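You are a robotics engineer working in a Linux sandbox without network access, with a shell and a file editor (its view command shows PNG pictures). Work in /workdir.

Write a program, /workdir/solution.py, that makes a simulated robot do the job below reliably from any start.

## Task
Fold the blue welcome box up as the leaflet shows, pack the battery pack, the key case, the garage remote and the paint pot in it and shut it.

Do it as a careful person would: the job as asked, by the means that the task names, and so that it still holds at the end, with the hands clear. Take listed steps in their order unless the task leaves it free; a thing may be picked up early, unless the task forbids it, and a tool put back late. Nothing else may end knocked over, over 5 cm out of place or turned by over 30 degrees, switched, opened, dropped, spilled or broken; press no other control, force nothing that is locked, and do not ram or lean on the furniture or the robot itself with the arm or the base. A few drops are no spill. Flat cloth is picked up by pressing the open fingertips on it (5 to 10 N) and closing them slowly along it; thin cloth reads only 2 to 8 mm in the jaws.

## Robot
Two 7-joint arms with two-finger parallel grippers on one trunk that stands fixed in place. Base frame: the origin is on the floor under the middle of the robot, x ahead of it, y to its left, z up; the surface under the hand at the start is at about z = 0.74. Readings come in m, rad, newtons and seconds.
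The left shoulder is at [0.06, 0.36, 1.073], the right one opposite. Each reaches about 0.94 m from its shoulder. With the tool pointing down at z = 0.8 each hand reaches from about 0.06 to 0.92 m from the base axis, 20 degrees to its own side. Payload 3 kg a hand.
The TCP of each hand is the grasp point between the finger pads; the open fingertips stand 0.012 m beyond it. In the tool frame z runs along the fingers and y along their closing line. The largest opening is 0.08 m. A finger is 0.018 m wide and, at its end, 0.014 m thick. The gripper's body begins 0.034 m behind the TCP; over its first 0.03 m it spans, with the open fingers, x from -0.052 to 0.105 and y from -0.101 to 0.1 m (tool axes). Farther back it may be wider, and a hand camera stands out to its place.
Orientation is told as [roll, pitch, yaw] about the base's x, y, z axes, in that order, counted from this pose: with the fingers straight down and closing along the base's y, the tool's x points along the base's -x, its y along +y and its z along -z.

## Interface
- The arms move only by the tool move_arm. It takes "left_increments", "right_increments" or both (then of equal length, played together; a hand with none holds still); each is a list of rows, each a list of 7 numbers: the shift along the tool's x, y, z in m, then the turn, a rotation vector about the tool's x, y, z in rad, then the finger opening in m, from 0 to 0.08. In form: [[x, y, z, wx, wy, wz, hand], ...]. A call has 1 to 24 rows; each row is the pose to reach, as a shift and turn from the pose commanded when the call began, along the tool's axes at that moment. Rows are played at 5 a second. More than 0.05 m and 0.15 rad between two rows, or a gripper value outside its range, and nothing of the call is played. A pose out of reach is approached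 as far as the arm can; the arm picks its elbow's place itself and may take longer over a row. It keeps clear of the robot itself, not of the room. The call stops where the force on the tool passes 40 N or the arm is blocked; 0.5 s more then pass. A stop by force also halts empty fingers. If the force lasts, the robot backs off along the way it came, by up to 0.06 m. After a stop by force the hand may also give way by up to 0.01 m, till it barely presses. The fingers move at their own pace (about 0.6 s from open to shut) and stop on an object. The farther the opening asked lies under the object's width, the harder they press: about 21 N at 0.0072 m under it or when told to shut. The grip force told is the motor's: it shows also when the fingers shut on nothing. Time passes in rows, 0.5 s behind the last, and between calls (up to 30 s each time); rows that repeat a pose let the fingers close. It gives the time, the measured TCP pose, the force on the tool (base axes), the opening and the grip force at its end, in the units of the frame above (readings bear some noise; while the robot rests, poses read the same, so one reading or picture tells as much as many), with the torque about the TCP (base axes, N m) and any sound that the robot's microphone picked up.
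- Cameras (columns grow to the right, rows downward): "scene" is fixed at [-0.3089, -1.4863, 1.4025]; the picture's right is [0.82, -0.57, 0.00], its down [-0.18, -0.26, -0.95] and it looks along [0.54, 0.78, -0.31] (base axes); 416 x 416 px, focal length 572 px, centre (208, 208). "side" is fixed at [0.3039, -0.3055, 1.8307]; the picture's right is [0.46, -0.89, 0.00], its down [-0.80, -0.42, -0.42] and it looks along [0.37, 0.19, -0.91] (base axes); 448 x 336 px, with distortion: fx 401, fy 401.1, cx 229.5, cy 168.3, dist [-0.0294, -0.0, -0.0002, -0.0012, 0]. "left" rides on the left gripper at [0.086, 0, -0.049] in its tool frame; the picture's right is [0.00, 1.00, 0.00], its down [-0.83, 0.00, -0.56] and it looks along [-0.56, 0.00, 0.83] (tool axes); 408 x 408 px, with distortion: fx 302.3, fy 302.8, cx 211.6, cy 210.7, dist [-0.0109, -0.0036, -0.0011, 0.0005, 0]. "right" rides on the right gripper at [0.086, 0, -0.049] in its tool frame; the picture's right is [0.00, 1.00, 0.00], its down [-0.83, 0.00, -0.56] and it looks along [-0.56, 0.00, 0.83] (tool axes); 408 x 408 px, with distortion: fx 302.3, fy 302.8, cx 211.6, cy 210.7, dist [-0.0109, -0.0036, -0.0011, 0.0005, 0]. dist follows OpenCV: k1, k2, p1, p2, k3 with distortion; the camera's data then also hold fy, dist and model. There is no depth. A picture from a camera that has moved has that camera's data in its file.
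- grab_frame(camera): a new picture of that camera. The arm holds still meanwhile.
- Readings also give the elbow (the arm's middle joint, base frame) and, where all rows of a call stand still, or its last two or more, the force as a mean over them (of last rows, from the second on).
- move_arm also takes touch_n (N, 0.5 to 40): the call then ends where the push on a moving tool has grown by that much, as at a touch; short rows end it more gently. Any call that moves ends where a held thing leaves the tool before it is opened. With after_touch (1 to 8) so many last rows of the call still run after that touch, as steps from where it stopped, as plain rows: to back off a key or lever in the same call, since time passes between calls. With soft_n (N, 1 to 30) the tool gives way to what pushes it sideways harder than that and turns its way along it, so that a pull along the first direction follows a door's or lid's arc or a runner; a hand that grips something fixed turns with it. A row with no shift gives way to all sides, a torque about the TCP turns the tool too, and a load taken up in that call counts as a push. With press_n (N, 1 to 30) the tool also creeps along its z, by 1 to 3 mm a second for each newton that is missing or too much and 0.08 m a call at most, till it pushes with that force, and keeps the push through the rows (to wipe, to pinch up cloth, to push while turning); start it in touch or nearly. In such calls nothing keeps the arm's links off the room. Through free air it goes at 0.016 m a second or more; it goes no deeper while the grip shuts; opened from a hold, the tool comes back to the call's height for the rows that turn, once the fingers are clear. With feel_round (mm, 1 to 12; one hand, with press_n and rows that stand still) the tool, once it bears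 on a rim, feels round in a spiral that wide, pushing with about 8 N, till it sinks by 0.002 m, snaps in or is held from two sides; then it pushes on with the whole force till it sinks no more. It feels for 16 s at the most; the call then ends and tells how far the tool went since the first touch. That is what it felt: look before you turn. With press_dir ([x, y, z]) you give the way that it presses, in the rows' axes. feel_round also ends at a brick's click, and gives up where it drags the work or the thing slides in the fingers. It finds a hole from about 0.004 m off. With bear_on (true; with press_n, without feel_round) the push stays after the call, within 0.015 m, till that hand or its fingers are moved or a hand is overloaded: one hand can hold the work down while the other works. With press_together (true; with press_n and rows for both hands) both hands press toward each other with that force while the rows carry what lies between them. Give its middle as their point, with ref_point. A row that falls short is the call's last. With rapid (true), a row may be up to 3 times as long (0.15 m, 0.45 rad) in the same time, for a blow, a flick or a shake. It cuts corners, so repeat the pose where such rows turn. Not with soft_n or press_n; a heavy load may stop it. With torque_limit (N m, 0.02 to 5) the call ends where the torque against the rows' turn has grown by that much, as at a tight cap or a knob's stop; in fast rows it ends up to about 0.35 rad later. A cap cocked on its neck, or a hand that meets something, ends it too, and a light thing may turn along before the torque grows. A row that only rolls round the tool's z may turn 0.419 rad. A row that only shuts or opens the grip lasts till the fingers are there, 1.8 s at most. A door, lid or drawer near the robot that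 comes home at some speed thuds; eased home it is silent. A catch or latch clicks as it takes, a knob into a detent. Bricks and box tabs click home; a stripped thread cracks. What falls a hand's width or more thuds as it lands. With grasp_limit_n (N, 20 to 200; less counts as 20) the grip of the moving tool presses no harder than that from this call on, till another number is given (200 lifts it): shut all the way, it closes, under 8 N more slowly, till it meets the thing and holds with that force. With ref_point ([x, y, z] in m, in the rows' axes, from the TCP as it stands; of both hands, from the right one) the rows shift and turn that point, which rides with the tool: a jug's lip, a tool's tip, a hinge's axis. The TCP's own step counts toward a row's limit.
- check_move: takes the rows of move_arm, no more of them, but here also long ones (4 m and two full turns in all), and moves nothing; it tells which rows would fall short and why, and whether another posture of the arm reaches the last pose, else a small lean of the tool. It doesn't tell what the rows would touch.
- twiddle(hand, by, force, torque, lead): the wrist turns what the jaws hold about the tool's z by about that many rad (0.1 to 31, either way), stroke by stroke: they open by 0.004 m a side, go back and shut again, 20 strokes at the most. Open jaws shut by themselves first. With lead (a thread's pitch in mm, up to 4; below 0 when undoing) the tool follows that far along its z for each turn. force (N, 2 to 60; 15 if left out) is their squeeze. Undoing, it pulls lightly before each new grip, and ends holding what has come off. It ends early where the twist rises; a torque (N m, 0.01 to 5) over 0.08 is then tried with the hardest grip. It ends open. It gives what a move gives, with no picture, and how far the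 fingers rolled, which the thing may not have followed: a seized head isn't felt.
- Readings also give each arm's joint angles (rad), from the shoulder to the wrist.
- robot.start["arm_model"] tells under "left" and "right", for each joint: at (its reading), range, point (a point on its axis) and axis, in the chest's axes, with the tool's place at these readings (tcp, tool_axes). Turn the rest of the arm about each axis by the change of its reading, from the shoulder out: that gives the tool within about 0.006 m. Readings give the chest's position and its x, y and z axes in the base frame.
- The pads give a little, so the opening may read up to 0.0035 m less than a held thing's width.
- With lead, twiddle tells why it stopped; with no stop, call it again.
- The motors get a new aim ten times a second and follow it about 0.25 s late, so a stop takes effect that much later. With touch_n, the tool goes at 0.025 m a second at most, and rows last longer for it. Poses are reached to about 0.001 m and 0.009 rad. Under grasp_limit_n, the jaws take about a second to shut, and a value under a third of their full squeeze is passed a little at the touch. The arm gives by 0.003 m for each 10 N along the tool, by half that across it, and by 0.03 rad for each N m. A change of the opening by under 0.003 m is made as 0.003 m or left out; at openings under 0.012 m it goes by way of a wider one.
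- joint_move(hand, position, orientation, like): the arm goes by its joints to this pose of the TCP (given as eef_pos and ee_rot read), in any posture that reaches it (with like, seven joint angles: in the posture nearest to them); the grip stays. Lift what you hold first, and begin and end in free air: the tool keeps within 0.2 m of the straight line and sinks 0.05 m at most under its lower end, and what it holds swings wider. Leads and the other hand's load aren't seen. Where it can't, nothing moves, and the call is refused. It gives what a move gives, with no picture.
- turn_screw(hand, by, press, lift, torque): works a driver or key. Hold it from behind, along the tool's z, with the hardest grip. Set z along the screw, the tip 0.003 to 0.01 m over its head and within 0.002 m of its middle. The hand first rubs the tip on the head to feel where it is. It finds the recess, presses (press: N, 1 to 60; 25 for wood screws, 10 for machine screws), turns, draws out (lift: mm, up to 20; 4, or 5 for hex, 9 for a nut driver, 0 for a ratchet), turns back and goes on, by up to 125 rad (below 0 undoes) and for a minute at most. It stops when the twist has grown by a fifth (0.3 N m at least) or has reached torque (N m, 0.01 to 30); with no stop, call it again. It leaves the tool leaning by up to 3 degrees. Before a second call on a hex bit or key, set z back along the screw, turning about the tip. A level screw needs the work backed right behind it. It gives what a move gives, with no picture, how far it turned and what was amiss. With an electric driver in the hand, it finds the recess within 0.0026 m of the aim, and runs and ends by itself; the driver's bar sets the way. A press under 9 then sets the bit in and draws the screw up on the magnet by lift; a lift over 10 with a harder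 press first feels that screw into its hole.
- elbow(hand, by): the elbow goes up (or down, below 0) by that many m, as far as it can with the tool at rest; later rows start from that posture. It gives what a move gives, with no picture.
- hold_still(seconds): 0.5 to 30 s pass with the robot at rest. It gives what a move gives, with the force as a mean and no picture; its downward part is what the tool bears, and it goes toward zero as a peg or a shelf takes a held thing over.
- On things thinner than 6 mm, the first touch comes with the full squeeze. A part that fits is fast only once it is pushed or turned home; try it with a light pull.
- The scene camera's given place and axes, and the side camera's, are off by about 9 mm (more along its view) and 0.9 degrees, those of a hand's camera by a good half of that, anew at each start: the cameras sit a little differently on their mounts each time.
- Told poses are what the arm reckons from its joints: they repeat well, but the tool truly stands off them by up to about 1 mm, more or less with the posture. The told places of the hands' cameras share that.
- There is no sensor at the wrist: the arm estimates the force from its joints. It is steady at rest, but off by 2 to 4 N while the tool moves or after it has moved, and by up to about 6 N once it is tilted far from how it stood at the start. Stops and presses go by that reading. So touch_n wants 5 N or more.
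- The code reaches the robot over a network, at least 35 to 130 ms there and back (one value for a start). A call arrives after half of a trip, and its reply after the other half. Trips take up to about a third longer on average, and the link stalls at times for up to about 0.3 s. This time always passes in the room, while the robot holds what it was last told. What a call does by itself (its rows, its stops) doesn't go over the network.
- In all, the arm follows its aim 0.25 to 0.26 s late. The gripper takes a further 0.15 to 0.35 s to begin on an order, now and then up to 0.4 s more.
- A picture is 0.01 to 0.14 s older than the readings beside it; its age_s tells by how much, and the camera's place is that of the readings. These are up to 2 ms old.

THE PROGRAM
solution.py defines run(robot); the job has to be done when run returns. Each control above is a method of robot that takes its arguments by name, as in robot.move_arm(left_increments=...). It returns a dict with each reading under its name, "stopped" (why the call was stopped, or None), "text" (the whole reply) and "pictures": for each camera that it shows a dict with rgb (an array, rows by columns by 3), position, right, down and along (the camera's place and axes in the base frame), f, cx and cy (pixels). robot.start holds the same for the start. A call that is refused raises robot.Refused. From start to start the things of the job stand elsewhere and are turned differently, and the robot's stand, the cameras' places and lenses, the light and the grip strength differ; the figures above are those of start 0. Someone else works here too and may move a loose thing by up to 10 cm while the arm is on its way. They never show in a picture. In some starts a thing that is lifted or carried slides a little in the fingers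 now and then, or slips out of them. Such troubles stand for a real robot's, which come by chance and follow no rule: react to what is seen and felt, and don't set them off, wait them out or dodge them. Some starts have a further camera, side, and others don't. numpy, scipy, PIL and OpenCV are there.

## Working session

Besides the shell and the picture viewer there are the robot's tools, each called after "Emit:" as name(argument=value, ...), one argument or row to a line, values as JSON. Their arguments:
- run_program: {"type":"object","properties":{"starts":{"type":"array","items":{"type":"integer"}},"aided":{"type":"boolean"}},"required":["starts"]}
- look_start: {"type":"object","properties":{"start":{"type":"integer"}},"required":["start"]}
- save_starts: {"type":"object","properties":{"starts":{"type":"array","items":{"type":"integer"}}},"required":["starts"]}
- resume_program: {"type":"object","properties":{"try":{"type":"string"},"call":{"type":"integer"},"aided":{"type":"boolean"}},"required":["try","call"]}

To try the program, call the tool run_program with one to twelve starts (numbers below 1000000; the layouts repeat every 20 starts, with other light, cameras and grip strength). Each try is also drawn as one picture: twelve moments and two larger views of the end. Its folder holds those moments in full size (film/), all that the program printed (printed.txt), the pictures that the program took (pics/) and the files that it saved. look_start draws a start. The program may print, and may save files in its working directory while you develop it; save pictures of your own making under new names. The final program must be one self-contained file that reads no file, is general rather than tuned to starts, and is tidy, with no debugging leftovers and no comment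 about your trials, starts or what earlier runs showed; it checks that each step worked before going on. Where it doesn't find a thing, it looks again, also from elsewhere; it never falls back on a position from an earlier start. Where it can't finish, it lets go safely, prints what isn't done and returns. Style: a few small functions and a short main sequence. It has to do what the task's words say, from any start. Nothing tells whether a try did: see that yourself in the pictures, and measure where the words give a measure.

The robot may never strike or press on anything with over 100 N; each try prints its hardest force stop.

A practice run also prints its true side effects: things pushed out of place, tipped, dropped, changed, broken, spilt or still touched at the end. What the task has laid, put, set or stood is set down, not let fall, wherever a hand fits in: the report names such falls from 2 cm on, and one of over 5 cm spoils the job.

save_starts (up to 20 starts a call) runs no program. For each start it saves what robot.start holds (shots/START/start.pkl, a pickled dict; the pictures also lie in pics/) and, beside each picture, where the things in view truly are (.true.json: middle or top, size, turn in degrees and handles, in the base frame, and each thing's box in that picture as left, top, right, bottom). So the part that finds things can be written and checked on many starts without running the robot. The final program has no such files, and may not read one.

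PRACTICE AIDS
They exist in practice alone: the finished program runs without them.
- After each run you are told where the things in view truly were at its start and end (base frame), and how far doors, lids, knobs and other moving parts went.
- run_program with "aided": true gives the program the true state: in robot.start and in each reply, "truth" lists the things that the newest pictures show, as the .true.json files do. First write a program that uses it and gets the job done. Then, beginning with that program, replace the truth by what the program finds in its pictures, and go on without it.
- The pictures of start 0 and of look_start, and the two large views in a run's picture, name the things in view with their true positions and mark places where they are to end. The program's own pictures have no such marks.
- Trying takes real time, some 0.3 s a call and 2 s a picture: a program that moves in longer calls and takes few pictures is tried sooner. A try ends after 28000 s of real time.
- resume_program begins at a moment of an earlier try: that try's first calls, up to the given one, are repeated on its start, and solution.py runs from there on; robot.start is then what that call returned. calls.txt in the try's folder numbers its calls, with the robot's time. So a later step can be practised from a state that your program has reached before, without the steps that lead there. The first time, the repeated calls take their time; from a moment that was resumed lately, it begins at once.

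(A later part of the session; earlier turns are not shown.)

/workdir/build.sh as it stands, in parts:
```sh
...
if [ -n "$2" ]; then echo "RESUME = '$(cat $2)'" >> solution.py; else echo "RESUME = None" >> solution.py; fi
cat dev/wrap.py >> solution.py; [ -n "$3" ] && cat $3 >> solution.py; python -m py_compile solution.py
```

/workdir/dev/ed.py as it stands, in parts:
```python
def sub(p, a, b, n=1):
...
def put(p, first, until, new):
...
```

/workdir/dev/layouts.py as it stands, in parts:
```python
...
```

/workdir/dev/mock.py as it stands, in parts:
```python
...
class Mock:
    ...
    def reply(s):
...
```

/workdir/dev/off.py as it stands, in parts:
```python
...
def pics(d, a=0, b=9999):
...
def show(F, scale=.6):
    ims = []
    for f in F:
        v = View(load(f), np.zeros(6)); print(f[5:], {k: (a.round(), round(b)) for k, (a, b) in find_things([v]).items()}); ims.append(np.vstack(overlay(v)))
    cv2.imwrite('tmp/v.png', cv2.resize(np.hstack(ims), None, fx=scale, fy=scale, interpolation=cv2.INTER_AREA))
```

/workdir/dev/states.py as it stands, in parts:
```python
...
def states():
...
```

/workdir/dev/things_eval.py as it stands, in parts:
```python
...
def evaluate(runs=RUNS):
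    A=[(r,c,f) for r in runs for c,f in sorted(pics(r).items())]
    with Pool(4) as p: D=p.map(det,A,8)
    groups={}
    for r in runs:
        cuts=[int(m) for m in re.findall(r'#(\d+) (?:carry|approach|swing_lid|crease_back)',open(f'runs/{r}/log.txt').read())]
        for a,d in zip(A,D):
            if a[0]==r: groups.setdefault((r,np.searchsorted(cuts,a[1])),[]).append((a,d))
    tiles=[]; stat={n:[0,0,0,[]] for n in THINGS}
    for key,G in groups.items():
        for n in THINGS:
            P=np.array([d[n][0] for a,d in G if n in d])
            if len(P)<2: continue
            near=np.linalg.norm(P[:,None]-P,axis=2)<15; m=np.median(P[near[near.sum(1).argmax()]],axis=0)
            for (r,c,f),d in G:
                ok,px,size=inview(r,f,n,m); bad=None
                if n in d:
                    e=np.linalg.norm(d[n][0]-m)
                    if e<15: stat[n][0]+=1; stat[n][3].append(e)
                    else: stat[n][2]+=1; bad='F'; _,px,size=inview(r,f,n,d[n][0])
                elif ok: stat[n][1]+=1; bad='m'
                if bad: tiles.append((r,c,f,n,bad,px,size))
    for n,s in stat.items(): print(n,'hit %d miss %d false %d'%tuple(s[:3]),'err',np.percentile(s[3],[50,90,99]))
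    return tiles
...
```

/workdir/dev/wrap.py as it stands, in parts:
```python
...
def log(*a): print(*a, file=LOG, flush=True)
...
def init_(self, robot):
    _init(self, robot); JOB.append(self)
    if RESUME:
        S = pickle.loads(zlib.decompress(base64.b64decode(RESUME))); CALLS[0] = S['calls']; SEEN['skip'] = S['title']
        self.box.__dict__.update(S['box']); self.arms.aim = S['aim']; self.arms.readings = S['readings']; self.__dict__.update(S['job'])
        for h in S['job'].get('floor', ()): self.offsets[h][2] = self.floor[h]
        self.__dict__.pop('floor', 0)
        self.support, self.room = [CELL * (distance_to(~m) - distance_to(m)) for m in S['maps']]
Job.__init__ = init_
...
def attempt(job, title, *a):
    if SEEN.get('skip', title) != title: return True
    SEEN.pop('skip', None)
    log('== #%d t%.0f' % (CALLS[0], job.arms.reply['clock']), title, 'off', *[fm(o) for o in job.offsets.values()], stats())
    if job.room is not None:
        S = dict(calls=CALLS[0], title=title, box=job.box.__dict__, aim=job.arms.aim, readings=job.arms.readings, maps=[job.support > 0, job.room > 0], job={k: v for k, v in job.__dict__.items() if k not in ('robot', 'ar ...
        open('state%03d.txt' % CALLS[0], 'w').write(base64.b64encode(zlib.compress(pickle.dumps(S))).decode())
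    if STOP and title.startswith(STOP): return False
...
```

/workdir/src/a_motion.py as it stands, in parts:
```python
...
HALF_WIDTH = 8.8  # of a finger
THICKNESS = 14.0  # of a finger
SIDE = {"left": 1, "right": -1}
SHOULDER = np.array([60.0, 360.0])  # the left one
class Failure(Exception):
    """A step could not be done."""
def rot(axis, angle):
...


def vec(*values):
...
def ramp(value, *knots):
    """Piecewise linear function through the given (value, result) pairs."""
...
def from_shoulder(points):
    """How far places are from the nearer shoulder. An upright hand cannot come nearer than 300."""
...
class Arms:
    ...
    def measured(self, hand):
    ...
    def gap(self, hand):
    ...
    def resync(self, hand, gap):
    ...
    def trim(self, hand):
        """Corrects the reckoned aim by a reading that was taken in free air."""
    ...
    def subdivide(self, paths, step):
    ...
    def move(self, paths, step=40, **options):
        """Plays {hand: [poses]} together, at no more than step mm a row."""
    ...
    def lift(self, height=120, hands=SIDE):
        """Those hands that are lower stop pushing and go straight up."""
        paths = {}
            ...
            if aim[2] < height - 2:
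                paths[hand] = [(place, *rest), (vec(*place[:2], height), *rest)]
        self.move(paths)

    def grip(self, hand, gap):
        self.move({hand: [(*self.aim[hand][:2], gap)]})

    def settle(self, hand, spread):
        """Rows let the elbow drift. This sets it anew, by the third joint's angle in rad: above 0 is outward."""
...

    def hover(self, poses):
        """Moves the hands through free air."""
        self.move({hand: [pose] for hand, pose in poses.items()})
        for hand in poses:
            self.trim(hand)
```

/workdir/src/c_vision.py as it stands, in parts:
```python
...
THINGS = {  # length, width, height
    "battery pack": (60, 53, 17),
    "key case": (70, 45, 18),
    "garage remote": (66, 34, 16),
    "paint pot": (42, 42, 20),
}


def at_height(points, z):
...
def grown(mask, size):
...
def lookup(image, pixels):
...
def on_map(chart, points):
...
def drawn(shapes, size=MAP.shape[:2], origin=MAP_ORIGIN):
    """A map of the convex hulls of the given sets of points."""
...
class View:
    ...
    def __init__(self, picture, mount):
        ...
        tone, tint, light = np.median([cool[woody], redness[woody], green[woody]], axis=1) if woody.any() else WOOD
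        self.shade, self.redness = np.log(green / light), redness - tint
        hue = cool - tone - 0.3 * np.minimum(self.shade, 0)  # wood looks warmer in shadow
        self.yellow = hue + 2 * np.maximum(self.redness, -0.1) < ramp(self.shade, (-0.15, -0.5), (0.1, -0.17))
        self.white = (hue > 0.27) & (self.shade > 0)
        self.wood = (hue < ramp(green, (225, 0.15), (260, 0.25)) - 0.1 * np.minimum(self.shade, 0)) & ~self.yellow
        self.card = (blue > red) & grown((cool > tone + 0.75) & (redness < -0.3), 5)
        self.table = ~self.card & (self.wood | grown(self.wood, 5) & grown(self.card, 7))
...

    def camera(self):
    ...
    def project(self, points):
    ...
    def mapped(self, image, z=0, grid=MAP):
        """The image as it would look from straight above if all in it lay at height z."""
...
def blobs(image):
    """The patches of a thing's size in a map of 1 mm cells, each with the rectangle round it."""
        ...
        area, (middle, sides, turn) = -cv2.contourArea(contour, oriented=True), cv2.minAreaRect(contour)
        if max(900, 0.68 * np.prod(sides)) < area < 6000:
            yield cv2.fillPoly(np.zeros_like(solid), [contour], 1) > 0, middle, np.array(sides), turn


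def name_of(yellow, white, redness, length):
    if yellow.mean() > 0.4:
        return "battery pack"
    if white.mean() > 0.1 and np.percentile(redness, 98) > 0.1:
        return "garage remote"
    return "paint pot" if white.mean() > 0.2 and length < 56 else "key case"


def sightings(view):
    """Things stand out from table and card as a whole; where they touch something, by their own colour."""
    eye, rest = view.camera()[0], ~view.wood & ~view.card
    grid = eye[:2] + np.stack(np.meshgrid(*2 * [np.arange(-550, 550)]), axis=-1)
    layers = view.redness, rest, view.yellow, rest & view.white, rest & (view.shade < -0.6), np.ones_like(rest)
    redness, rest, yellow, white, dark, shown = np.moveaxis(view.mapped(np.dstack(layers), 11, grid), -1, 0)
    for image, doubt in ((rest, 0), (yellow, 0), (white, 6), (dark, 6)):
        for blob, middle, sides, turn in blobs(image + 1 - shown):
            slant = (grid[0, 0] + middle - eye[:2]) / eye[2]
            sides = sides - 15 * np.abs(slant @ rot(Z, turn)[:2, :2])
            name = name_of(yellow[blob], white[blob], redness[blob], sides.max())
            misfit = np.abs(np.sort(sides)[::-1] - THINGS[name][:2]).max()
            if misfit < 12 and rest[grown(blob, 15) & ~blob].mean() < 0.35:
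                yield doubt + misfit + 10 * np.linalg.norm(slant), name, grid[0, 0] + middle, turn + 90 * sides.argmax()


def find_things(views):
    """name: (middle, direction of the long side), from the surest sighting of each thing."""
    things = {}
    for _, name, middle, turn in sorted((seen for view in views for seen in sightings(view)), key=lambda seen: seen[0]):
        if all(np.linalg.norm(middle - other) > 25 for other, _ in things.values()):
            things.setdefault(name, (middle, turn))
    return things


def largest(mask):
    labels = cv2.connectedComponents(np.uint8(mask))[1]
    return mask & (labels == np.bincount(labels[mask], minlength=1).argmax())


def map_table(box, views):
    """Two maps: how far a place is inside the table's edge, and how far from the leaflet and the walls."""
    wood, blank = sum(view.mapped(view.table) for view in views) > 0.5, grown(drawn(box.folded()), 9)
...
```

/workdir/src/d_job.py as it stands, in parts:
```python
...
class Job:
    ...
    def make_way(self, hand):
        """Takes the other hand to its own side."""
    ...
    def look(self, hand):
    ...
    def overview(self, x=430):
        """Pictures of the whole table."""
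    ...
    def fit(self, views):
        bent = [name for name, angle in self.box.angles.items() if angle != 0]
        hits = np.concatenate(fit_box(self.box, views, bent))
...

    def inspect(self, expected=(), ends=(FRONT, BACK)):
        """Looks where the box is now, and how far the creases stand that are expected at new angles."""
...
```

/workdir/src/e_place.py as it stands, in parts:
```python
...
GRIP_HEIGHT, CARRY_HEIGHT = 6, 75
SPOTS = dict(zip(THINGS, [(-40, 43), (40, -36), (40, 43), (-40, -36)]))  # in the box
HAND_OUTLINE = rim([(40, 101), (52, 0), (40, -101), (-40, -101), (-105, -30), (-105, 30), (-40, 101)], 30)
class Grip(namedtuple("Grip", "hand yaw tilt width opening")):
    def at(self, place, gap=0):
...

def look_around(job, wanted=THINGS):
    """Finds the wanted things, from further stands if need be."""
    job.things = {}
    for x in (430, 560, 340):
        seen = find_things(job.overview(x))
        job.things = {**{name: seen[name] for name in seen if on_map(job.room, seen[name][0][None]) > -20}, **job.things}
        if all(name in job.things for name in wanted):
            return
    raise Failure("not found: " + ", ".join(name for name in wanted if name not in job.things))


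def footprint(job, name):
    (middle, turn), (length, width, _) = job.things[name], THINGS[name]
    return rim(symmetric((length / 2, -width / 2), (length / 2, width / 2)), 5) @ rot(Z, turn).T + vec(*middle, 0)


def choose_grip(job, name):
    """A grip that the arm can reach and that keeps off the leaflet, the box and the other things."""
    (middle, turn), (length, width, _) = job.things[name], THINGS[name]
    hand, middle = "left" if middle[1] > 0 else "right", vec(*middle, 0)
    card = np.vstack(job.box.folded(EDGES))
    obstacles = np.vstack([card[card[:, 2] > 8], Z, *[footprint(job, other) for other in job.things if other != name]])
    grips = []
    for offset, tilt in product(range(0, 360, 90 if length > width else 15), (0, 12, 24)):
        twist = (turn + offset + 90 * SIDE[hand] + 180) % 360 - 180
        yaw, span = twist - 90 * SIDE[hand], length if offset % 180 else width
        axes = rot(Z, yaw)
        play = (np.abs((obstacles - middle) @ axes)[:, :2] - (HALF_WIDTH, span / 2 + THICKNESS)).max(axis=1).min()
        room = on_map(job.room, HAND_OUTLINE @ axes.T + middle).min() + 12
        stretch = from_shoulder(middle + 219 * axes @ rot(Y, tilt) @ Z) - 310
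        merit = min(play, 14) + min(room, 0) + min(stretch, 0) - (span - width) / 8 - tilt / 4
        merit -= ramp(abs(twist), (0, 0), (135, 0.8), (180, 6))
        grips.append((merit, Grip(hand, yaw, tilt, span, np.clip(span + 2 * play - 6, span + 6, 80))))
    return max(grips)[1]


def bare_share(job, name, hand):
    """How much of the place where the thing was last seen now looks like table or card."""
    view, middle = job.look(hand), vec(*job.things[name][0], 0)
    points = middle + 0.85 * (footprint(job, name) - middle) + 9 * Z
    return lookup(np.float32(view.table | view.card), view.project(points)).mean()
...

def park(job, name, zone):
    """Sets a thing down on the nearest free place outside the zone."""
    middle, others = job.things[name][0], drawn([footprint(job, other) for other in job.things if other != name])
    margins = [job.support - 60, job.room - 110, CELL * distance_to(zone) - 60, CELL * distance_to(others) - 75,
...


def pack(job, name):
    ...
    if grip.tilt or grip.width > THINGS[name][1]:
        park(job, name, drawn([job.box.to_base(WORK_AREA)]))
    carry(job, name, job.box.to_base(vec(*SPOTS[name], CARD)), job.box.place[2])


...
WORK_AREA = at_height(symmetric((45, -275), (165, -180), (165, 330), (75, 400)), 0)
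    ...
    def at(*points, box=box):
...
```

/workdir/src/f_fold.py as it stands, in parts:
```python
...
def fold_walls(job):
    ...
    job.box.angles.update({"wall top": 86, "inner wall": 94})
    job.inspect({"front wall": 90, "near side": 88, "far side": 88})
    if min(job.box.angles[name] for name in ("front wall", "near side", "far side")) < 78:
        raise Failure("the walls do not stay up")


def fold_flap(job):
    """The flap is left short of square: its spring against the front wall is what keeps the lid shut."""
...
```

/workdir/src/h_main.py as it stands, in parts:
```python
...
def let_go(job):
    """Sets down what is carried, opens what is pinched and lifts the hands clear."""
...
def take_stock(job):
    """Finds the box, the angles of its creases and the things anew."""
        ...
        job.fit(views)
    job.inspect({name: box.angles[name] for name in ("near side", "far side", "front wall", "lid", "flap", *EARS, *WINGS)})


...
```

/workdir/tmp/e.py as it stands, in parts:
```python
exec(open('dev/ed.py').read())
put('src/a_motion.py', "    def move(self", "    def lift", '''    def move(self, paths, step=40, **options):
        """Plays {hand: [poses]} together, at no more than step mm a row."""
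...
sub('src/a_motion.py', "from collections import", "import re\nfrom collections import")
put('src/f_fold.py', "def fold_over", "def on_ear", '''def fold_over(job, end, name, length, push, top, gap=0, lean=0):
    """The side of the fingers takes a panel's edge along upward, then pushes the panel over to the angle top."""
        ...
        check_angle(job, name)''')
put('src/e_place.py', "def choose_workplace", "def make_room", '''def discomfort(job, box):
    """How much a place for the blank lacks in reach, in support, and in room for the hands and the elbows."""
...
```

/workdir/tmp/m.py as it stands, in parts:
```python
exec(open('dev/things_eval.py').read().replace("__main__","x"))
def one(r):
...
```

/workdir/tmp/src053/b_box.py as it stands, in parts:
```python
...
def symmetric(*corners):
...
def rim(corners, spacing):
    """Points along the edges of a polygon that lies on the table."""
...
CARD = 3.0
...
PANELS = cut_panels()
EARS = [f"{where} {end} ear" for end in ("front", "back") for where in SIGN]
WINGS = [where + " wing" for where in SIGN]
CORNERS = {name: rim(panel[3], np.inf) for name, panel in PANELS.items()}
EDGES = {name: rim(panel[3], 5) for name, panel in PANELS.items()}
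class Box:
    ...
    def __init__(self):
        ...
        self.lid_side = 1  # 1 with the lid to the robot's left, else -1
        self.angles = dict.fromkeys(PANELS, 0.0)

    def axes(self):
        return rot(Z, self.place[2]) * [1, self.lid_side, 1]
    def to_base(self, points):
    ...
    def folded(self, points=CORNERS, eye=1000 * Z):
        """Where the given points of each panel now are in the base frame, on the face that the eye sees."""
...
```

View /workdir/tmp/v.png

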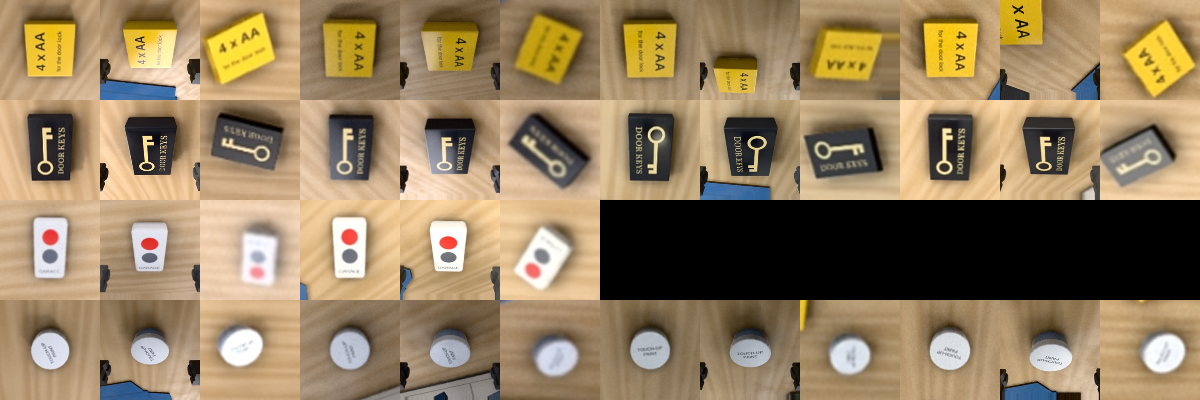

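```bash
cd /workdir && cat > tmp/a1.py <<'E'
exec(open('dev/off.py').read())
F=[]
for r in ('056_start24','056_start27','056_start30','055_start22'):
    c=int(re.findall(r'SEE #(\d+) garage',open(f'runs/{r}/log.txt').read())[0]); P=pics(r,c-4,c); F.append(P[min(P)]); print(sorted(P), re.findall(r'SEE #\d+ garage.*',open(f'runs/{r}/log.txt').read()))
show(F)
E
python3 tmp/a1.py
```

```text
[400, 403] ['SEE #403 garage remote 0.10 err 0.7,-1.7,0.1', 'SEE #411 garage remote 0.10 err 0.5,-0.8,0.1']
[394, 397] ['SEE #397 garage remote 0.00 err 0.3,-0.6,0.5', 'SEE #405 garage remote 0.00 err 1.2,0.8,0.2']
[37, 40] ['SEE #40 garage remote 0.10 err -1.7,-0.6,-0.2', 'SEE #48 garage remote 0.07 err 0.0,0.0,0.0', 'SEE #414 garage remote 0.10 err -0.8,-0.1,0.0', 'SEE #422 garage remote 0.09 err 0.6,1.2,0.0']
[47, 50] ['SEE #50 garage remote 0.00 err -0.8,0.6,0.4', 'SEE #58 garage remote 0.00 err 0.0,1.0,0.0', 'SEE #450 garage remote 0.00 err -0.2,0.7,0.0', 'SEE #458 garage remote 0.00 err -0.7,0.6,-0.0']
056_start24/pics/447_right.png {'key case': (array([ 721., -349.]), 142)}
056_start27/pics/441_right.png {'garage remote': (array([ 710., -287.]), 171)}
056_start30/pics/044_right.png {'key case': (array([ 574., -308.]), 112)}
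055_start22/pics/056_right.png {'garage remote': (array([ 463., -410.]), 138)}
```

View /workdir/tmp/v.png

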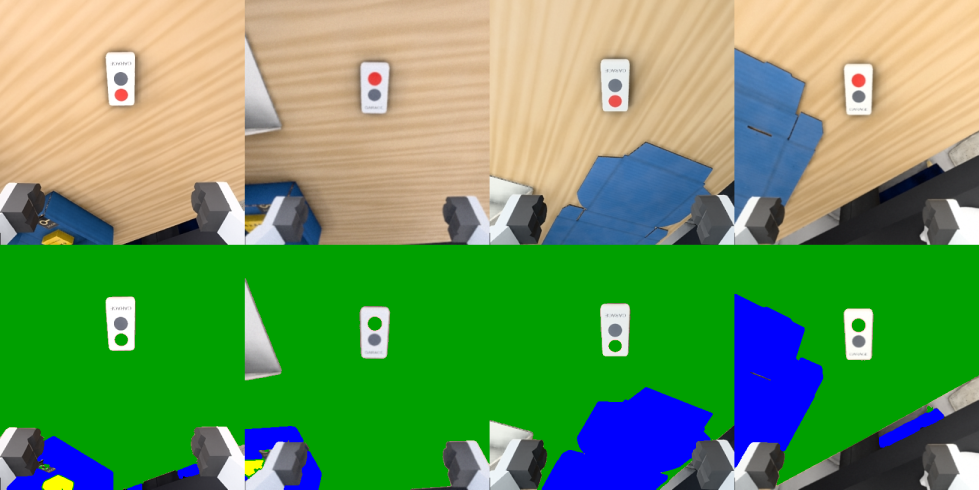

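```bash
cd /workdir && OMP_NUM_THREADS=1 python3 dev/things_eval.py; cp -r src tmp/src056; cat dev/ed.py; cat > tmp/e1.py <<'E'
exec(open('dev/ed.py').read())
V='src/c_vision.py'
sub(V,'''        self.wood = (hue < ramp(green, (225, 0.15), (260, 0.25)) - 0.1 * np.minimum(self.shade, 0)) & ~self.yellow
''','''        warm = hue < ramp(green, (225, 0.15), (260, 0.25)) - 0.1 * np.minimum(self.shade, 0)
        self.wood = warm & ~self.yellow & (self.redness < 0.45)
''')
sub(V,'''    "paint pot": (42, 42, 20),
}
''','''    "paint pot": (42, 42, 20),
}
Thing = namedtuple("Thing", "middle turn size")  # turn: of the long side; size: as it lies or stands
''')
sub(V,'if max(900, 0.68','if max(800, 0.68')
put(V,'def name_of','def largest','''def name_of(yellow, white, redness, length):
    if yellow.mean() > 0.4:
        return "battery pack"
    if white.mean() > 0.1 and np.percentile(redness, 98) > 0.1 or white.mean() > 0.45 and length > 56:
        return "garage remote"
    return "paint pot" if white.mean() > 0.2 and length < 56 else "key case"


def stances(name, middle, sides, turn, slant):
    """The thing flat and on its edge, each with its misfit to an outline that was seen at the slant."""
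    length, width, height = THINGS[name]
    for size, rarity in (((length, width, height), 0), ((length, height, width), 5)):
        base = sides - 0.85 * size[2] * np.abs(slant @ rot(Z, turn)[:2, :2])
        thing = Thing(middle - slant * (size[2] - height) / 2, turn + 90 * base.argmax(), size)
        yield rarity + np.abs(np.sort(base)[::-1] - size[:2]).max(), thing


def sightings(view):
    """Things stand out from table and card as a whole; where they touch something, by their own colour."""
    eye, rest = view.camera()[0], ~view.wood & ~view.card
    grid = eye[:2] + np.stack(np.meshgrid(*2 * [np.arange(-550, 550)]), axis=-1)
    layers = view.redness, rest, view.yellow, rest & view.white, rest & (view.shade < -0.6), np.ones_like(rest)
    redness, rest, yellow, white, dark, shown = np.moveaxis(view.mapped(np.dstack(layers), 11, grid), -1, 0)
    for image, doubt in ((rest, 0), (yellow, 0), (white, 6), (dark, 6)):
        for blob, middle, sides, turn in blobs(image + 1 - shown):
            slant = (grid[0, 0] + middle - eye[:2]) / eye[2]
            name = name_of(yellow[blob], white[blob], redness[blob], sides.max() - 10 * np.linalg.norm(slant))
            for misfit, thing in stances(name, grid[0, 0] + middle, sides, turn, slant):
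                if misfit < 12 and rest[grown(blob, 15) & ~blob].mean() < 0.35:
                    yield doubt + misfit + 10 * np.linalg.norm(slant), name, thing


def find_things(views):
    """The surest sighting of each thing, by its name."""
    things = {}
    for _, name, thing in sorted((seen for view in views for seen in sightings(view)), key=lambda seen: seen[0]):
        if all(np.linalg.norm(thing.middle - other.middle) > 25 for other in things.values()):
            things.setdefault(name, thing)
    return things


''')
sub('dev/off.py',"(a.round(), round(b)) for k, (a, b) in","(a.round(), round(b), c) for k, (a, b, c) in")
sub('dev/things_eval.py',"                    if e<15: stat","                    if (d[n].size!=THINGS[n])!=(r=='056_start25' and c>418 and n=='garage remote'): bad='E'; stat[n][2]+=1000\n                    elif e<15: stat")
E
python3 tmp/e1.py && OMP_NUM_THREADS=1 python3 dev/things_eval.py
```

```text
battery pack hit 278 miss 2 false 1 err [0.91 4.42 7.33]
key case hit 195 miss 28 false 4 err [0.54 1.93 3.66]
garage remote hit 211 miss 5 false 3 err [0.98 2.14 8.5 ]
paint pot hit 140 miss 0 false 0 err [0.56 1.29 3.3 ]
26 distinct
def sub(p, a, b, n=1):
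    p = '/workdir/' + p
    s=open(p).read(); assert s.count(a)>=1, (p,a); assert n==0 or s.count(a)==n, (p,a,s.count(a)); open(p,'w').write(s.replace(a,b))
def put(p, first, until, new):
    p = '/workdir/' + p
    s=open(p).read(); i=s.index(first); j=s.index(until, i+1) if until else len(s); open(p,'w').write(s[:i]+new+s[j:])
battery pack hit 278 miss 2 false 1 err [0.91 4.42 7.33]
key case hit 191 miss 29 false 4000 err [0.55 1.98 3.69]
garage remote hit 234 miss 11 false 4004 err [0.94 2.14 7.99]
paint pot hit 134 miss 1 false 0 err [0.54 1.21 3.41]
31 distinct
```

View /workdir/tmp/v.png

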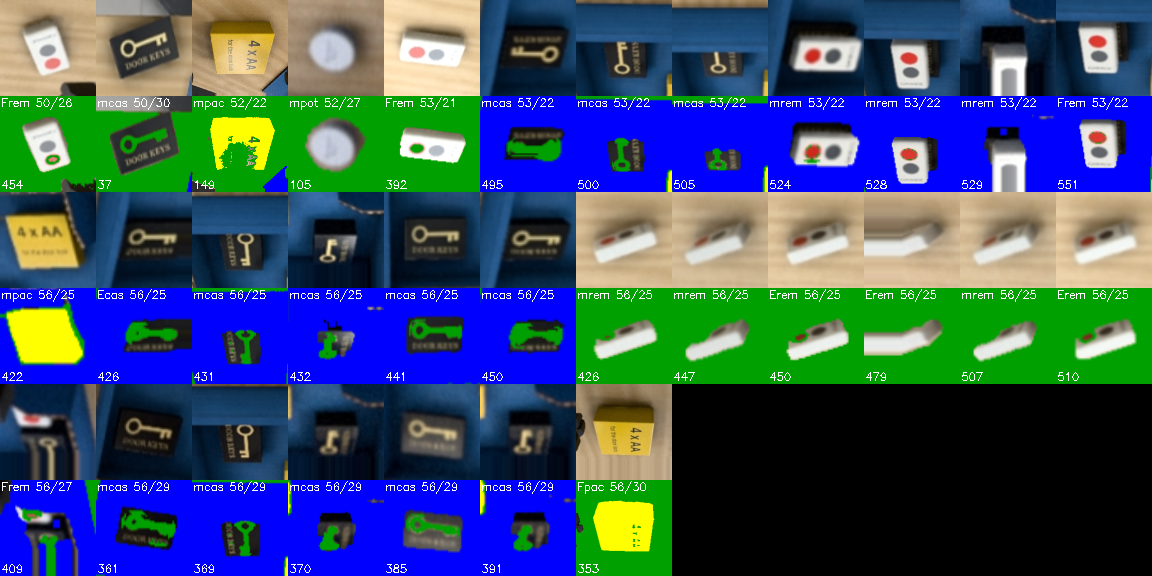

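```bash
cd /workdir && cat > tmp/e2.py <<'E'
exec(open('dev/ed.py').read())
V='src/c_vision.py'
put(V,'def name_of','def find_things','''def name_of(yellow, white, redness, length):
    if yellow.mean() > 0.4:
        return "battery pack"
    if white.mean() > 0.1 and np.percentile(redness, 98) > 0.1 or white.mean() > 0.45 and length > 58:
        return "garage remote"
    return "paint pot" if white.mean() > 0.2 and length < 58 else "key case"


def stances(colours, middle, sides, turn, slant):
    """Takes an outline that was seen at a slant for a thing that lies flat or on its edge, and tells the misfit."""
    swell = 0.85 * np.abs(slant @ rot(Z, turn)[:2, :2])
    name = name_of(*colours, max(sides - 18 * swell))
    length, width, height = THINGS[name]
    for size, rarity in (((length, width, height), 0), ((length, height, width), 4)):
        base = sides - size[2] * swell
        thing = Thing(middle - slant * (size[2] - height) / 2, turn + 90 * base.argmax(), size)
        yield rarity + np.abs(np.sort(base)[::-1] - size[:2]).max(), name, thing


def sightings(view):
    """Things stand out from table and card as a whole; where they touch something, by their own colour."""
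    eye, rest = view.camera()[0], ~view.wood & ~view.card
    grid = eye[:2] + np.stack(np.meshgrid(*2 * [np.arange(-550, 550)]), axis=-1)
    layers = np.dstack([view.redness, rest, ~view.card, view.yellow, rest & view.white, rest & view.dark, rest | True])
    redness, rest, no_card, yellow, white, dark, shown = np.moveaxis(view.mapped(layers, 11, grid), -1, 0)
    for image, doubt in ((rest, 0), (no_card, 0), (yellow, 0), (white, 6), (dark, 6)):
        for blob, cell, sides, turn in blobs(image + 1 - shown):
            middle, colours = grid[0, 0] + cell, (yellow[blob], white[blob], redness[blob])
            slant = (middle - eye[:2]) / eye[2]
            for misfit, name, thing in stances(colours, middle, sides, turn, slant):
                if misfit < 12 and rest[grown(blob, 15) & ~blob].mean() < 0.35:
                    yield doubt + misfit + 10 * np.linalg.norm(slant), name, thing


''')
sub(V,'''        self.shade, self.redness = np.log(green / light), redness - tint
''','''        shade, self.redness = np.log(green / light), redness - tint
''')
sub(V,'self.white = (hue > 0.27) & (self.shade > 0)','self.white, self.dark = (hue > 0.27) & (shade > 0), shade < -0.6')
sub(V,'self.shade','shade',0)

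A='src/a_motion.py'
sub(A,'''                paths[hand] = [(place, *rest), (vec(*place[:2], height), *rest)]
        self.move(paths)
''','''                paths[hand] = [(place, *rest), (vec(*place[:2], height), *rest)]
        self.move(paths)
        for hand in paths:
            if abs(self.reply[hand + "_joint angles"][2]) > 1.2:
                self.settle(hand, 0.6)
''')
put(A,'    def hover',None,'''    def hover(self, poses):
        """Moves the hands through free air, in a bow where they would pass close to their shoulders."""
        rows = self.subdivide({hand: [pose] for hand, pose in poses.items()}, 36)
        for hand in rows:
            for place, _, _ in rows[hand][:-1]:
                way = place[:2] - SHOULDER * (1, SIDE[hand])
                place[:2] += way * max(345 / np.linalg.norm(way) - 1, 0)
        self.move(rows)
        for hand in poses:
            self.trim(hand)
''')

P='src/e_place.py'
sub(P,'[(-40, 43), (40, -36), (40, 43), (-40, -36)]','[(-31, 43), (35, -36), (40, 43), (-36, -36)]')
put(P,'def look_around','def park','''def look_around(job, wanted=THINGS):
    """Finds the wanted things, from further stands if need be."""
    job.things = {}
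    for x in (430, 560, 340):
        for name, thing in find_things(job.overview(x)).items():
            if on_map(job.room, thing.middle[None]) > -20:
                job.things.setdefault(name, thing)
        if all(name in job.things for name in wanted):
            return
    raise Failure("not found: " + ", ".join(name for name in wanted if name not in job.things))


def footprint(job, name):
    middle, turn, (length, width, _) = job.things[name]
    return rim(symmetric((length / 2, -width / 2), (length / 2, width / 2)), 5) @ rot(Z, turn).T + vec(*middle, 0)


def obstacles(job, name):
    """Points of the raised card and of the other things."""
    card = np.vstack(job.box.folded(EDGES))
    return np.vstack([card[card[:, 2] > 8], Z, *[footprint(job, other) for other in job.things if other != name]])


def choose_grip(job, name):
    """A grip that the arm can reach and that keeps off the leaflet, the box and the other things."""
    middle, turn, (length, width, _) = job.things[name]
    hand, middle, others = "left" if middle[1] > 0 else "right", vec(*middle, 0), obstacles(job, name)
    grips, thickness = [], ramp(others[:, 2], (10, THICKNESS), (50, 25))
    for offset, tilt in product(range(0, 360, 90 if length > width else 15), (0, 12, 24)):
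        twist = (turn + offset + 90 * SIDE[hand] + 180) % 360 - 180
        yaw, span = twist - 90 * SIDE[hand], length if offset % 180 else width
        axes = rot(Z, yaw)
        beside, beyond, _ = np.abs((others - middle) @ axes).T
        play = np.maximum(beside - HALF_WIDTH, beyond - span / 2 - thickness).min()
        room = on_map(job.room, HAND_OUTLINE @ axes.T + middle).min() + 12
        stretch = from_shoulder(middle + 219 * axes @ rot(Y, tilt) @ Z) - 310
        merit = min(play, 14) + min(room, 0) + min(stretch, 0) - (span - width) / 8 - tilt / 4
        merit -= ramp(abs(twist), (0, 0), (135, 0.8), (180, 6))
        grips.append((merit, Grip(hand, yaw, tilt, span, np.clip(span + 2 * play - 6, span + 6, 80))))
    return max(grips)[1]


def bare_share(job, name, hand):
    """How much of the place where the thing was last seen now looks like table or card."""
    view, middle = job.look(hand), vec(*job.things[name].middle, 0)
    points = middle + 0.85 * (footprint(job, name) - middle) + 9 * Z
    return lookup(np.float32(view.table | view.card), view.project(points)).mean()


def lower(job, grip, place, gap):
    """Goes down to the place, or until something is touched."""
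    with suppress(Failure):
        job.arms.move({grip.hand: [grip.at(place, gap)]}, 3, touch_n=10)


def lay_flat(job, name, grip):
    """Nudges a thing that stands on its edge over toward its freer side."""
    middle, turn, (_, width, height) = job.things[name]
    top, across = vec(*middle, height - 4), rot(Z, turn) @ Y
    way = max(across, -across, key=lambda way: np.linalg.norm(obstacles(job, name) - top - 40 * way, axis=1).min())
    grip = grip._replace(yaw=grip.yaw + (turn - grip.yaw + 90) % 180 - 90)
    job.arms.hover({grip.hand: grip.at((*middle, CARRY_HEIGHT), 70)})
    lower(job, grip, top + 12 * way, 70)
    lower(job, grip, top + (38 + width / 2) * way, 70)
    job.things[name] = Thing(middle + (width + height) / 2 * way[:2], turn, THINGS[name])


def approach(job, name):
    """Brings the open fingers just above a thing, and follows it if it is moved meanwhile."""
    arms = job.arms
    for sheen in (0.25, 0.7, 0.7, 0.7, 0.85):  # a thing's top can shine like the table
        expected, grip = job.things[name], choose_grip(job, name)
        job.make_way(grip.hand)
        arms.hover({grip.hand: grip.at((*expected.middle, 170), 80)})
        arms.settle(grip.hand, 0)
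        job.things.update(find_things([job.look(grip.hand)]))
        thing, new = job.things[name], choose_grip(job, name)
        if np.linalg.norm(thing.middle - expected.middle) > 20 or new.hand != grip.hand:
            continue
        if thing.size != THINGS[name]:
            lay_flat(job, name, new)
            continue
        arms.hover({new.hand: new.at((*thing.middle, CARRY_HEIGHT), new.opening)})
        arms.move({new.hand: [new.at((*thing.middle, 32), new.opening)]}, 25)
        if bare_share(job, name, new.hand) < sheen:
            return new
        if thing is expected:
            break
    raise Failure(f"the {name} is no longer where it was")


def check_hold(job, grip, name):
    if abs(job.arms.gap(grip.hand) - grip.width) > 6:
        raise Failure(f"the {name} is not between the fingers")


def carry(job, name, spot, turn):
    """Picks a thing up and sets it down on the spot, its gripped width at the angle turn."""
    arms, grip = job.arms, approach(job, name)
    hand, middle, low = grip.hand, job.things[name].middle, GRIP_HEIGHT + job.offsets[grip.hand][2]
    lower(job, grip, (*middle, low + CARD * on_map(drawn(job.box.folded()), middle[None])[0]), grip.opening)
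    arms.grip(hand, 0)
    check_hold(job, grip, name)
    arms.move({hand: [grip.at((*middle, CARRY_HEIGHT))]}, 25)
    grip, place = grip._replace(yaw=turn - 90 * SIDE[hand]), spot + low * Z
    arms.hover({hand: grip.at((*spot[:2], CARRY_HEIGHT))})
    check_hold(job, grip, name)
    lower(job, grip, place, 0)
    check_hold(job, grip, name)
    if arms.measured(hand)[0][2] > place[2] + 10:
        raise Failure(f"the {name} has not come down in its place")
    arms.grip(hand, min(grip.width + 7, 80))
    arms.lift(85, [hand])
    job.things[name] = Thing(spot[:2], turn + 90 * (grip.width == THINGS[name][1]), THINGS[name])
    if bare_share(job, name, hand) > 0.8:
        raise Failure(f"the {name} is not to be seen where it was set down")


''')
sub(P,'middle, others = job.things[name][0], drawn([footprint(job, other) for other in job.things if other != name])','middle = job.things[name].middle\n    others = drawn([footprint(job, other) for other in job.things if other != name])')
sub(P,'''        park(job, name, drawn([job.box.to_base(WORK_AREA)]))
''','''        park(job, name, drawn([job.box.to_base(WORK_AREA)]))
    job.inspect()
''')
E
python3 tmp/e2.py && OMP_NUM_THREADS=1 python3 dev/things_eval.py; cat dev/states.py; sed -n '416,424p' runs/056_start25/calls.txt
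```

```text
battery pack hit 278 miss 2 false 1 err [0.91 4.42 7.32]
key case hit 202 miss 18 false 4000 err [0.64 2.32 8.36]
garage remote hit 235 miss 11 false 3004 err [0.95 2.14 7.97]
paint pot hit 140 miss 0 false 1000 err [0.56 1.29 3.3 ]
26 distinct
import glob, pickle, zlib, base64, re
def states():
    out = {}
    for f in sorted(glob.glob('/workdir/runs/*/state0[01]*.txt')):
        S = pickle.loads(zlib.decompress(base64.b64decode(open(f).read())))
        if S['title'] == 'make room': out[int(re.search(r'start(\d+)', f).group(1)) % 20] = S
    return dict(sorted(out.items()))
def load(S):
    job = Job(Mock()); job.box.__dict__.update(S['box']); job.things = dict(S['job']['things'])
    job.support, job.room = [CELL * (distance_to(~m) - distance_to(m)) for m in S['maps']]; return job
416 651.2 s move_arm
417 653.0 s move_arm
418 655.2 s move_arm
419 660.2 s move_arm
420 661.7 s move_arm
421 664.7 s move_arm
422 664.8 s grab_frame
423 664.8 s grab_frame
424 666.8 s move_arm
```

```bash
cd /workdir && cat > tmp/e3.py <<'E'
exec(open('dev/ed.py').read())
sub('src/b_box.py','''        self.angles = dict.fromkeys(PANELS, 0.0)
''','''        self.angles = dict.fromkeys(PANELS, 0.0)
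        self.locked = ()  # creases that can no longer move
''')
sub('src/d_job.py','''if angle != 0]''','''if angle != 0 and name not in self.box.locked]''')
sub('src/f_fold.py','''        raise Failure("the walls do not stay up")
''','''        raise Failure("the walls do not stay up")
    job.box.angles.update(dict.fromkeys([*WALLS, *EARS], 89))
    job.box.locked = (*WALLS, *EARS, "wall top", "inner wall")
''')
sub('src/f_fold.py','''    job.inspect({"front wall": 90, "near side": 88, "far side": 88})
    if min(job.box.angles[name] for name in ("front wall", "near side", "far side")) < 78:''','''    job.inspect(dict.fromkeys(WALLS, 89))
    if min(job.box.angles[name] for name in WALLS) < 78:''')
sub('src/b_box.py','''WINGS = [''','''WALLS = ["near side", "far side", "front wall"]
WINGS = [''')
sub('src/h_main.py','''for name in ("near side", "far side", "front wall", "lid", "flap", *EARS, *WINGS)})''','''for name in (*WALLS, "lid", "flap", *EARS, *WINGS) if name not in box.locked})''')
sub('dev/wrap.py',"        self.__dict__.pop('floor', 0)\n","        self.things = {n: Thing(*(*t, THINGS[n])[:3]) for n, t in self.things.items()}\n")
sub('dev/wrap.py',"        for h in S['job'].get('floor', ()): self.offsets[h][2] = self.floor[h]\n","")
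sub('dev/wrap.py',"        open('state%03d.txt'","        S['job']['things'] = {n: tuple(t) for n, t in job.things.items()}\n        open('state%03d.txt'")
sub('dev/states.py',"dict(S['job']['things'])","{n: Thing(*(*t, THINGS[n])[:3]) for n, t in S['job']['things'].items()}")
E
python3 tmp/e3.py; cat > dev/stock.py <<'E'

_steps = steps
def steps(job):
    for h in SIDE: job.arms.resync(h, job.arms.gap(h))
    if job.box.angles['inner wall']: job.box.locked = (*WALLS, *EARS, "wall top", "inner wall")
    let_go(job); take_stock(job); log('things', job.things)
    return _steps(job)
E
./build.sh 'crease the back' runs/056_start25/state406.txt dev/stock.py
```

```text
(no output)
```

Emit:
resume_program(
  try="056_start25",
  call=420,
  aided=true,
)

```text
start 25: the program ran to its end; ended at 910 s after 180 calls; force stops 0; side effects: none; picture: runs/058_start25/film.png
truly, at the start (base frame, m): blue welcome box middle [0.638, -0.042, 0.741], turned 10.0 degrees; battery pack middle [0.665, 0.384, 0.748], turned 23.0 degrees; blue welcome box inside top [0.637, -0.04, 0.743], turned 10.0 degrees; key case middle [0.592, -0.341, 0.749], turned 4.0 degrees; garage remote middle [0.588, -0.478, 0.748], turned -136.0 degrees; paint pot middle [0.553, 0.383, 0.75], turned -10.0 degrees; blue welcome box lid middle [0.597, 0.191, 0.741], turned to 0.0 degrees (shut 90.0, open 0.0); blue welcome box left lid wing middle [0.492, 0.176, 0.741], turned to 0.0 degrees (shut 90.0, open 0.0); blue welcome box back wall middle [0.617, 0.077, 0.741], turned to -0.0 degrees (shut 90.0, open 0.0); blue welcome box lid flap middle [0.578, 0.3, 0.741], turned to 0.0 degrees (shut 90.0, open 0.0); blue welcome box left back ear middle [0.503, 0.057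, 0.741], turned to 0.0 degrees (shut 90.0, open 0.0); blue welcome box right lid wing middle [0.701, 0.212, 0.741], turned to 0.0 degrees (shut 90.0, open 0.0); blue welcome box left front ear middle [0.545, -0.182, 0.741], turned to -0.0 degrees (shut 90.0, open 0.0); blue welcome box right back ear middle [0.731, 0.096, 0.741], turned to 0.0 degrees (shut 90.0, open 0.0); blue welcome box wall top middle [0.663, -0.188, 0.741], turned to -0.0 degrees (shut 90.0, open 0.0); blue welcome box inner wall middle [0.667, -0.214, 0.741], turned to 0.0 degrees (shut 90.0, open 0.0)
truly, at the end (base frame, m): blue welcome box middle [0.53, -0.001, 0.741], turned 1.0 degrees; battery pack middle [0.492, 0.043, 0.751], turned 92.0 degrees; blue welcome box inside top [0.53, 0.001, 0.743], turned 1.0 degrees; key case middle [0.572, -0.037, 0.752], turned 90.0 degrees; garage remote middle [0.391, -0.365, 0.757], turned -17.0 degrees; paint pot middle [0.55, 0.462, 0.75], turned -10.0 degrees; blue welcome box wall top middle [0.531, -0.094, 0.79], turned to 85.0 degrees (shut 90.0, open 0.0); blue welcome box right front ear middle [0.594, -0.093, 0.766], turned to 89.8 degrees (shut 90.0, open 0.0); blue welcome box right side middle [0.622, 0.001, 0.766], turned to 88.8 degrees (shut 90.0, open 0.0); blue welcome box inner wall middle [0.531, -0.09, 0.766], turned to 94.1 degrees (shut 90.0, open 0.0); blue welcome box front wall middle [0.531, -0.097, 0.766], turned to 89.4 degrees (shut 90.0, open 0.0); blue welcome box left front ear middle [0.468, -0.095, 0.766], turned to 89.8 degrees (shut 90.0, open 0.0); blue welcome box right back ear middle [0.594, 0.094, 0.766], turned to 88.0 degrees (shut 90.0, open 0.0); blue welcome box left side middle [0.438, -0.002, 0.766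], turned to 88.9 degrees (shut 90.0, open 0.0); blue welcome box left lid wing middle [0.44, 0.238, 0.76], turned to 90.0 degrees (shut 90.0, open 0.0); blue welcome box left back ear middle [0.464, 0.092, 0.766], turned to 89.2 degrees (shut 90.0, open 0.0)
truly, parts that move: blue welcome box lid turns from 90 (shut) to 0 (open) degrees: 0 at the start, -0.3 to 2.3 on the way, -0 at the end; blue welcome box left lid wing turns from 90 (shut) to 0 (open) degrees: 0 at the start, 0 to 170.9 on the way, 90 at the end; blue welcome box back wall turns from 90 (shut) to 0 (open) degrees: -0 at the start, -0.3 to 0.6 on the way, 0 at the end; blue welcome box lid flap turns from 90 (shut) to 0 (open) degrees: 0 at the start, 0 to 113.3 on the way, 58.6 at the end; blue welcome box left back ear turns from 90 (shut) to 0 (open) degrees: 0 at the start, 0 to 168.9 on the way, 89.2 at the end; blue welcome box right lid wing turns from 90 (shut) to 0 (open) degrees: 0 at the start, 0 to 172 on the way, 90.9 at the end; blue welcome box left front ear turns from 90 (shut) to 0 (open) degrees: -0 at the start, -0 to 168.4 on the way, 89.8 at the end; blue welcome box right back ear turns from 90 (shut) to 0 (open) degrees: 0 at the start, 0 to 168.5 on the way, 88 at the end
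Could not pack the garage remote: the garage remote is no longer where it was.
Could not pack the garage remote: the garage remote is not between the fingers.
Could not pack the garage remote: not found: garage remote.
Could not pack the garage remote: the garage remote is no longer where it was.
Not done: pack the garage remote, pack the paint pot, crease the back wall, shut the lid
```

```bash
cd /workdir; cut -c1-190 runs/058*/log.txt
```

```text
  #407 hover L[-100,359,440 d-1.3,-1.2,0.5 F-1,-0,-1 g80] R[-100,-101,440 d1.7,1.1,1.7 F-0,-1,-1 g80] fw=89 iw=94 lfe=90 llw=90 ls=89 lf=59 wt=85
  #410 hover L[-100,99,440 d-1.1,-0.4,-0.1 F-1,0,-1 g80] R[-100,-361,440 d0.6,0.9,0.8 F1,3,1 g80] lbe=89
 FIT #412 True 529.8,-0.6,0.7  168/168 172/181 273/289 81/82 fw=88 wt=86 iw=94 lf=56 ls=88(89) lfe=86 lbe=87(89) llw=89 rs=88 rfe=87 rbe=87 rlw=91
  #413 hover R[-0,-170,170 d-0.0,0.1,0.2 F0,0,-0 g80] L[0,340,170 d-0.2,-0.6,0.7 F-1,-1,-2 g80] rfe=90 rlw=91
 FIT #418 True 530.4,0.3,0.8  162/168 179/182 fw=88(89) wt=86(85) iw=94(94) lf=60(59) ls=88(89) lfe=86(90) lbe=87 llw=89(90) rs=88 rfe=87(90) rbe=87 rlw=91(91)
things {'battery pack': Thing(middle=array([492.8,  42. ]), turn=np.float64(90.0), size=(60, 53, 17)), 'paint pot': Thing(middle=array([551.2, 463. ]), turn=np.float64(90.0), size=(42, 42, 2
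== #418 t677 pack the garage remote off 0.0,0.3,0.0 -0.1,0.4,0.1 | before: gap 249#407 wall 466#414 j6 0.64,0.68
 FIT #423 True 530.2,0.2,0.8  164/167 176/180 fw=88(89) wt=86(85) iw=94(94) lf=59(59) ls=88(89) lfe=86(90) lbe=87 llw=89(90) rs=88 rfe=87(90) rbe=87 rlw=91(91)
  #424 hover L[-76,311,200 d-0.3,-0.0,-0.2 F-0,-0,-1 g80] rs=89 @530.2,-0.5,0.8
  #429 lower R[8,-300,30 d0.4,0.2,0.2 F2,2,1 g70]
  #430 lower R[-24,-312,30 d0.2,-0.3,0.3 F2,3,1 g70]
  #436 lower R[-9,-307,30 d0.4,0.4,-0.5 F1,-0,1 g70]
  #437 lower R[-41,-319,30 d0.5,-0.4,0.0 F3,1,-1 g70]
  #443 lower R[-27,-314,30 d0.2,-0.2,-0.3 F1,1,1 g70]
  #444 lower R[-59,-326,30 d0.8,-0.1,-0.1 F3,2,1 g70]
  #450 lower R[-43,-321,30 d1.1,0.3,0.3 F2,2,2 g70]
  #451 lower R[-75,-333,30 d0.2,-0.4,-0.1 F3,0,0 g70]
  #457 lower R[-61,-327,30 d0.4,0.1,-0.7 F1,1,3 g70]
  #458 lower R[-93,-339,30 d0.4,-0.4,0.2 F2,2,0 g70]
!! #458 the garage remote is no longer where it was 0.06,-0.27,0.07,2.71,0.04,0.70,-1.48 0.00,0.26,0.04,2.74,-0.07,0.15,-1.86
 FIT #465 True 529.8,-0.3,0.8  168/168 175/181 274/290 79/82 fw=88 wt=86 iw=94 lf=57 ls=88(89) lfe=86 lbe=87(89) llw=90 rs=88 rfe=87 rbe=87 rlw=91
 FIT #471 True 530.3,0.1,0.7  161/166 173/178 fw=88(89) wt=86(85) iw=94(94) lf=59(59) ls=88(89) lfe=86(90) lbe=87 llw=89(90) rs=88 rfe=87(90) rbe=87 rlw=91(91)
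 FIT #476 True 530.4,0.3,0.7  162/167 176/180 fw=88(89) wt=86(85) iw=94(94) lf=59(59) ls=88 lfe=86(90) lbe=87 llw=89(90) rs=88(89) rfe=87(90) rbe=87 rlw=91(91)
  #482 lower R[-79,-335,30 d-0.2,0.2,-0.2 F1,1,3 g70]
  #483 lower R[-110,-347,30 d0.3,0.4,-0.3 F3,1,0 g70]
  #489 lower R[-97,-342,30 d0.4,0.4,0.0 F1,2,2 g70]
  #490 lower R[-128,-355,30 d0.0,-0.1,0.4 F3,2,0 g70]
  #496 lower R[-114,-349,30 d0.4,0.3,0.1 F1,1,1 g70]
  #497 lower R[-146,-362,30 d-0.1,0.0,-0.5 F2,1,-0 g70]
  #498 lift R[-146,-362,120 d0.4,0.2,-0.4 F2,0,-1 g70] rbe=88
  #503 lower R[-132,-356,30 d0.5,-0.0,0.4 F1,1,2 g70]
  #504 lower R[-163,-369,30 d0.2,0.0,-0.3 F2,2,-1 g70]
  #510 approach R[-144,-361,32 d-0.1,-0.6,-0.8 F0,1,1 g80]
 SEE #511 garage remote 0.04 err -5.8,-0.4,42.9
  #512 lower R[-144,-361,6 d-0.0,-0.0,-0.4 F1,2,2 g80]
  #513 grip R[-144,-361,6 d-0.2,-0.0,-0.4 F1,2,2 g16]
!! #513 the garage remote is not between the fingers -0.07,-0.28,0.20,2.71,0.08,0.71,-1.50 -0.02,0.30,0.00,2.87,-0.06,-0.03,-1.94
  #514 let_go R[-144,-361,6 d0.0,0.0,0.0 F1,2,2 g46]
 FIT #521 True 530.0,-0.8,0.7  171/171 176/182 274/291 82/82 fw=88 wt=86 iw=94 lf=56 ls=88(89) lfe=86 lbe=87(89) llw=89 rs=88 rfe=87 rbe=87 rlw=91
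 FIT #526 True 530.4,0.4,0.8  162/166 176/179 fw=88(89) wt=86(85) iw=94(94) lf=59(59) ls=88(89) lfe=86(90) lbe=87 llw=89(90) rs=88 rfe=87(90) rbe=87 rlw=91(91)
!! #544 not found: garage remote -0.28,-0.67,0.71,2.18,0.47,1.67,0.29 -0.17,-0.76,0.12,2.40,0.07,1.67,-0.08
 FIT #550 True 529.9,-0.3,0.8  169/170 172/180 276/292 80/82 fw=88 wt=86 iw=94 lf=56 ls=88(89) lfe=86 lbe=87(89) llw=89 rs=88 rfe=87 rbe=87 rlw=91
 FIT #555 True 530.3,-0.1,0.8  163/167 177/184 fw=88(89) wt=86(85) iw=94(94) lf=59(59) ls=88(89) lfe=86(90) lbe=87 llw=89(90) rs=88 rfe=87(90) rbe=87 rlw=91(91)
 FIT #578 True 530.4,-0.1,0.7  164/168 178/183 fw=88(89) wt=86(85) iw=94(94) lf=59(59) ls=88(89) lfe=86(90) lbe=87 llw=89(90) rs=88 rfe=87(90) rbe=87 rlw=91(91)
  #584 approach R[47,-40,32 d-0.6,-0.1,0.2 F1,1,1 g40]
 SEE #585 garage remote 0.49 err 186.6,325.1,17.0
!! #585 the garage remote is no longer where it was -0.39,-0.31,0.54,2.71,0.24,0.72,-1.62 0.55,0.63,0.01,1.97,-0.01,0.54,-1.00
== END #586 t910 | before: gap 241#586 wall 467#574 j6 0.64,-0.03
```

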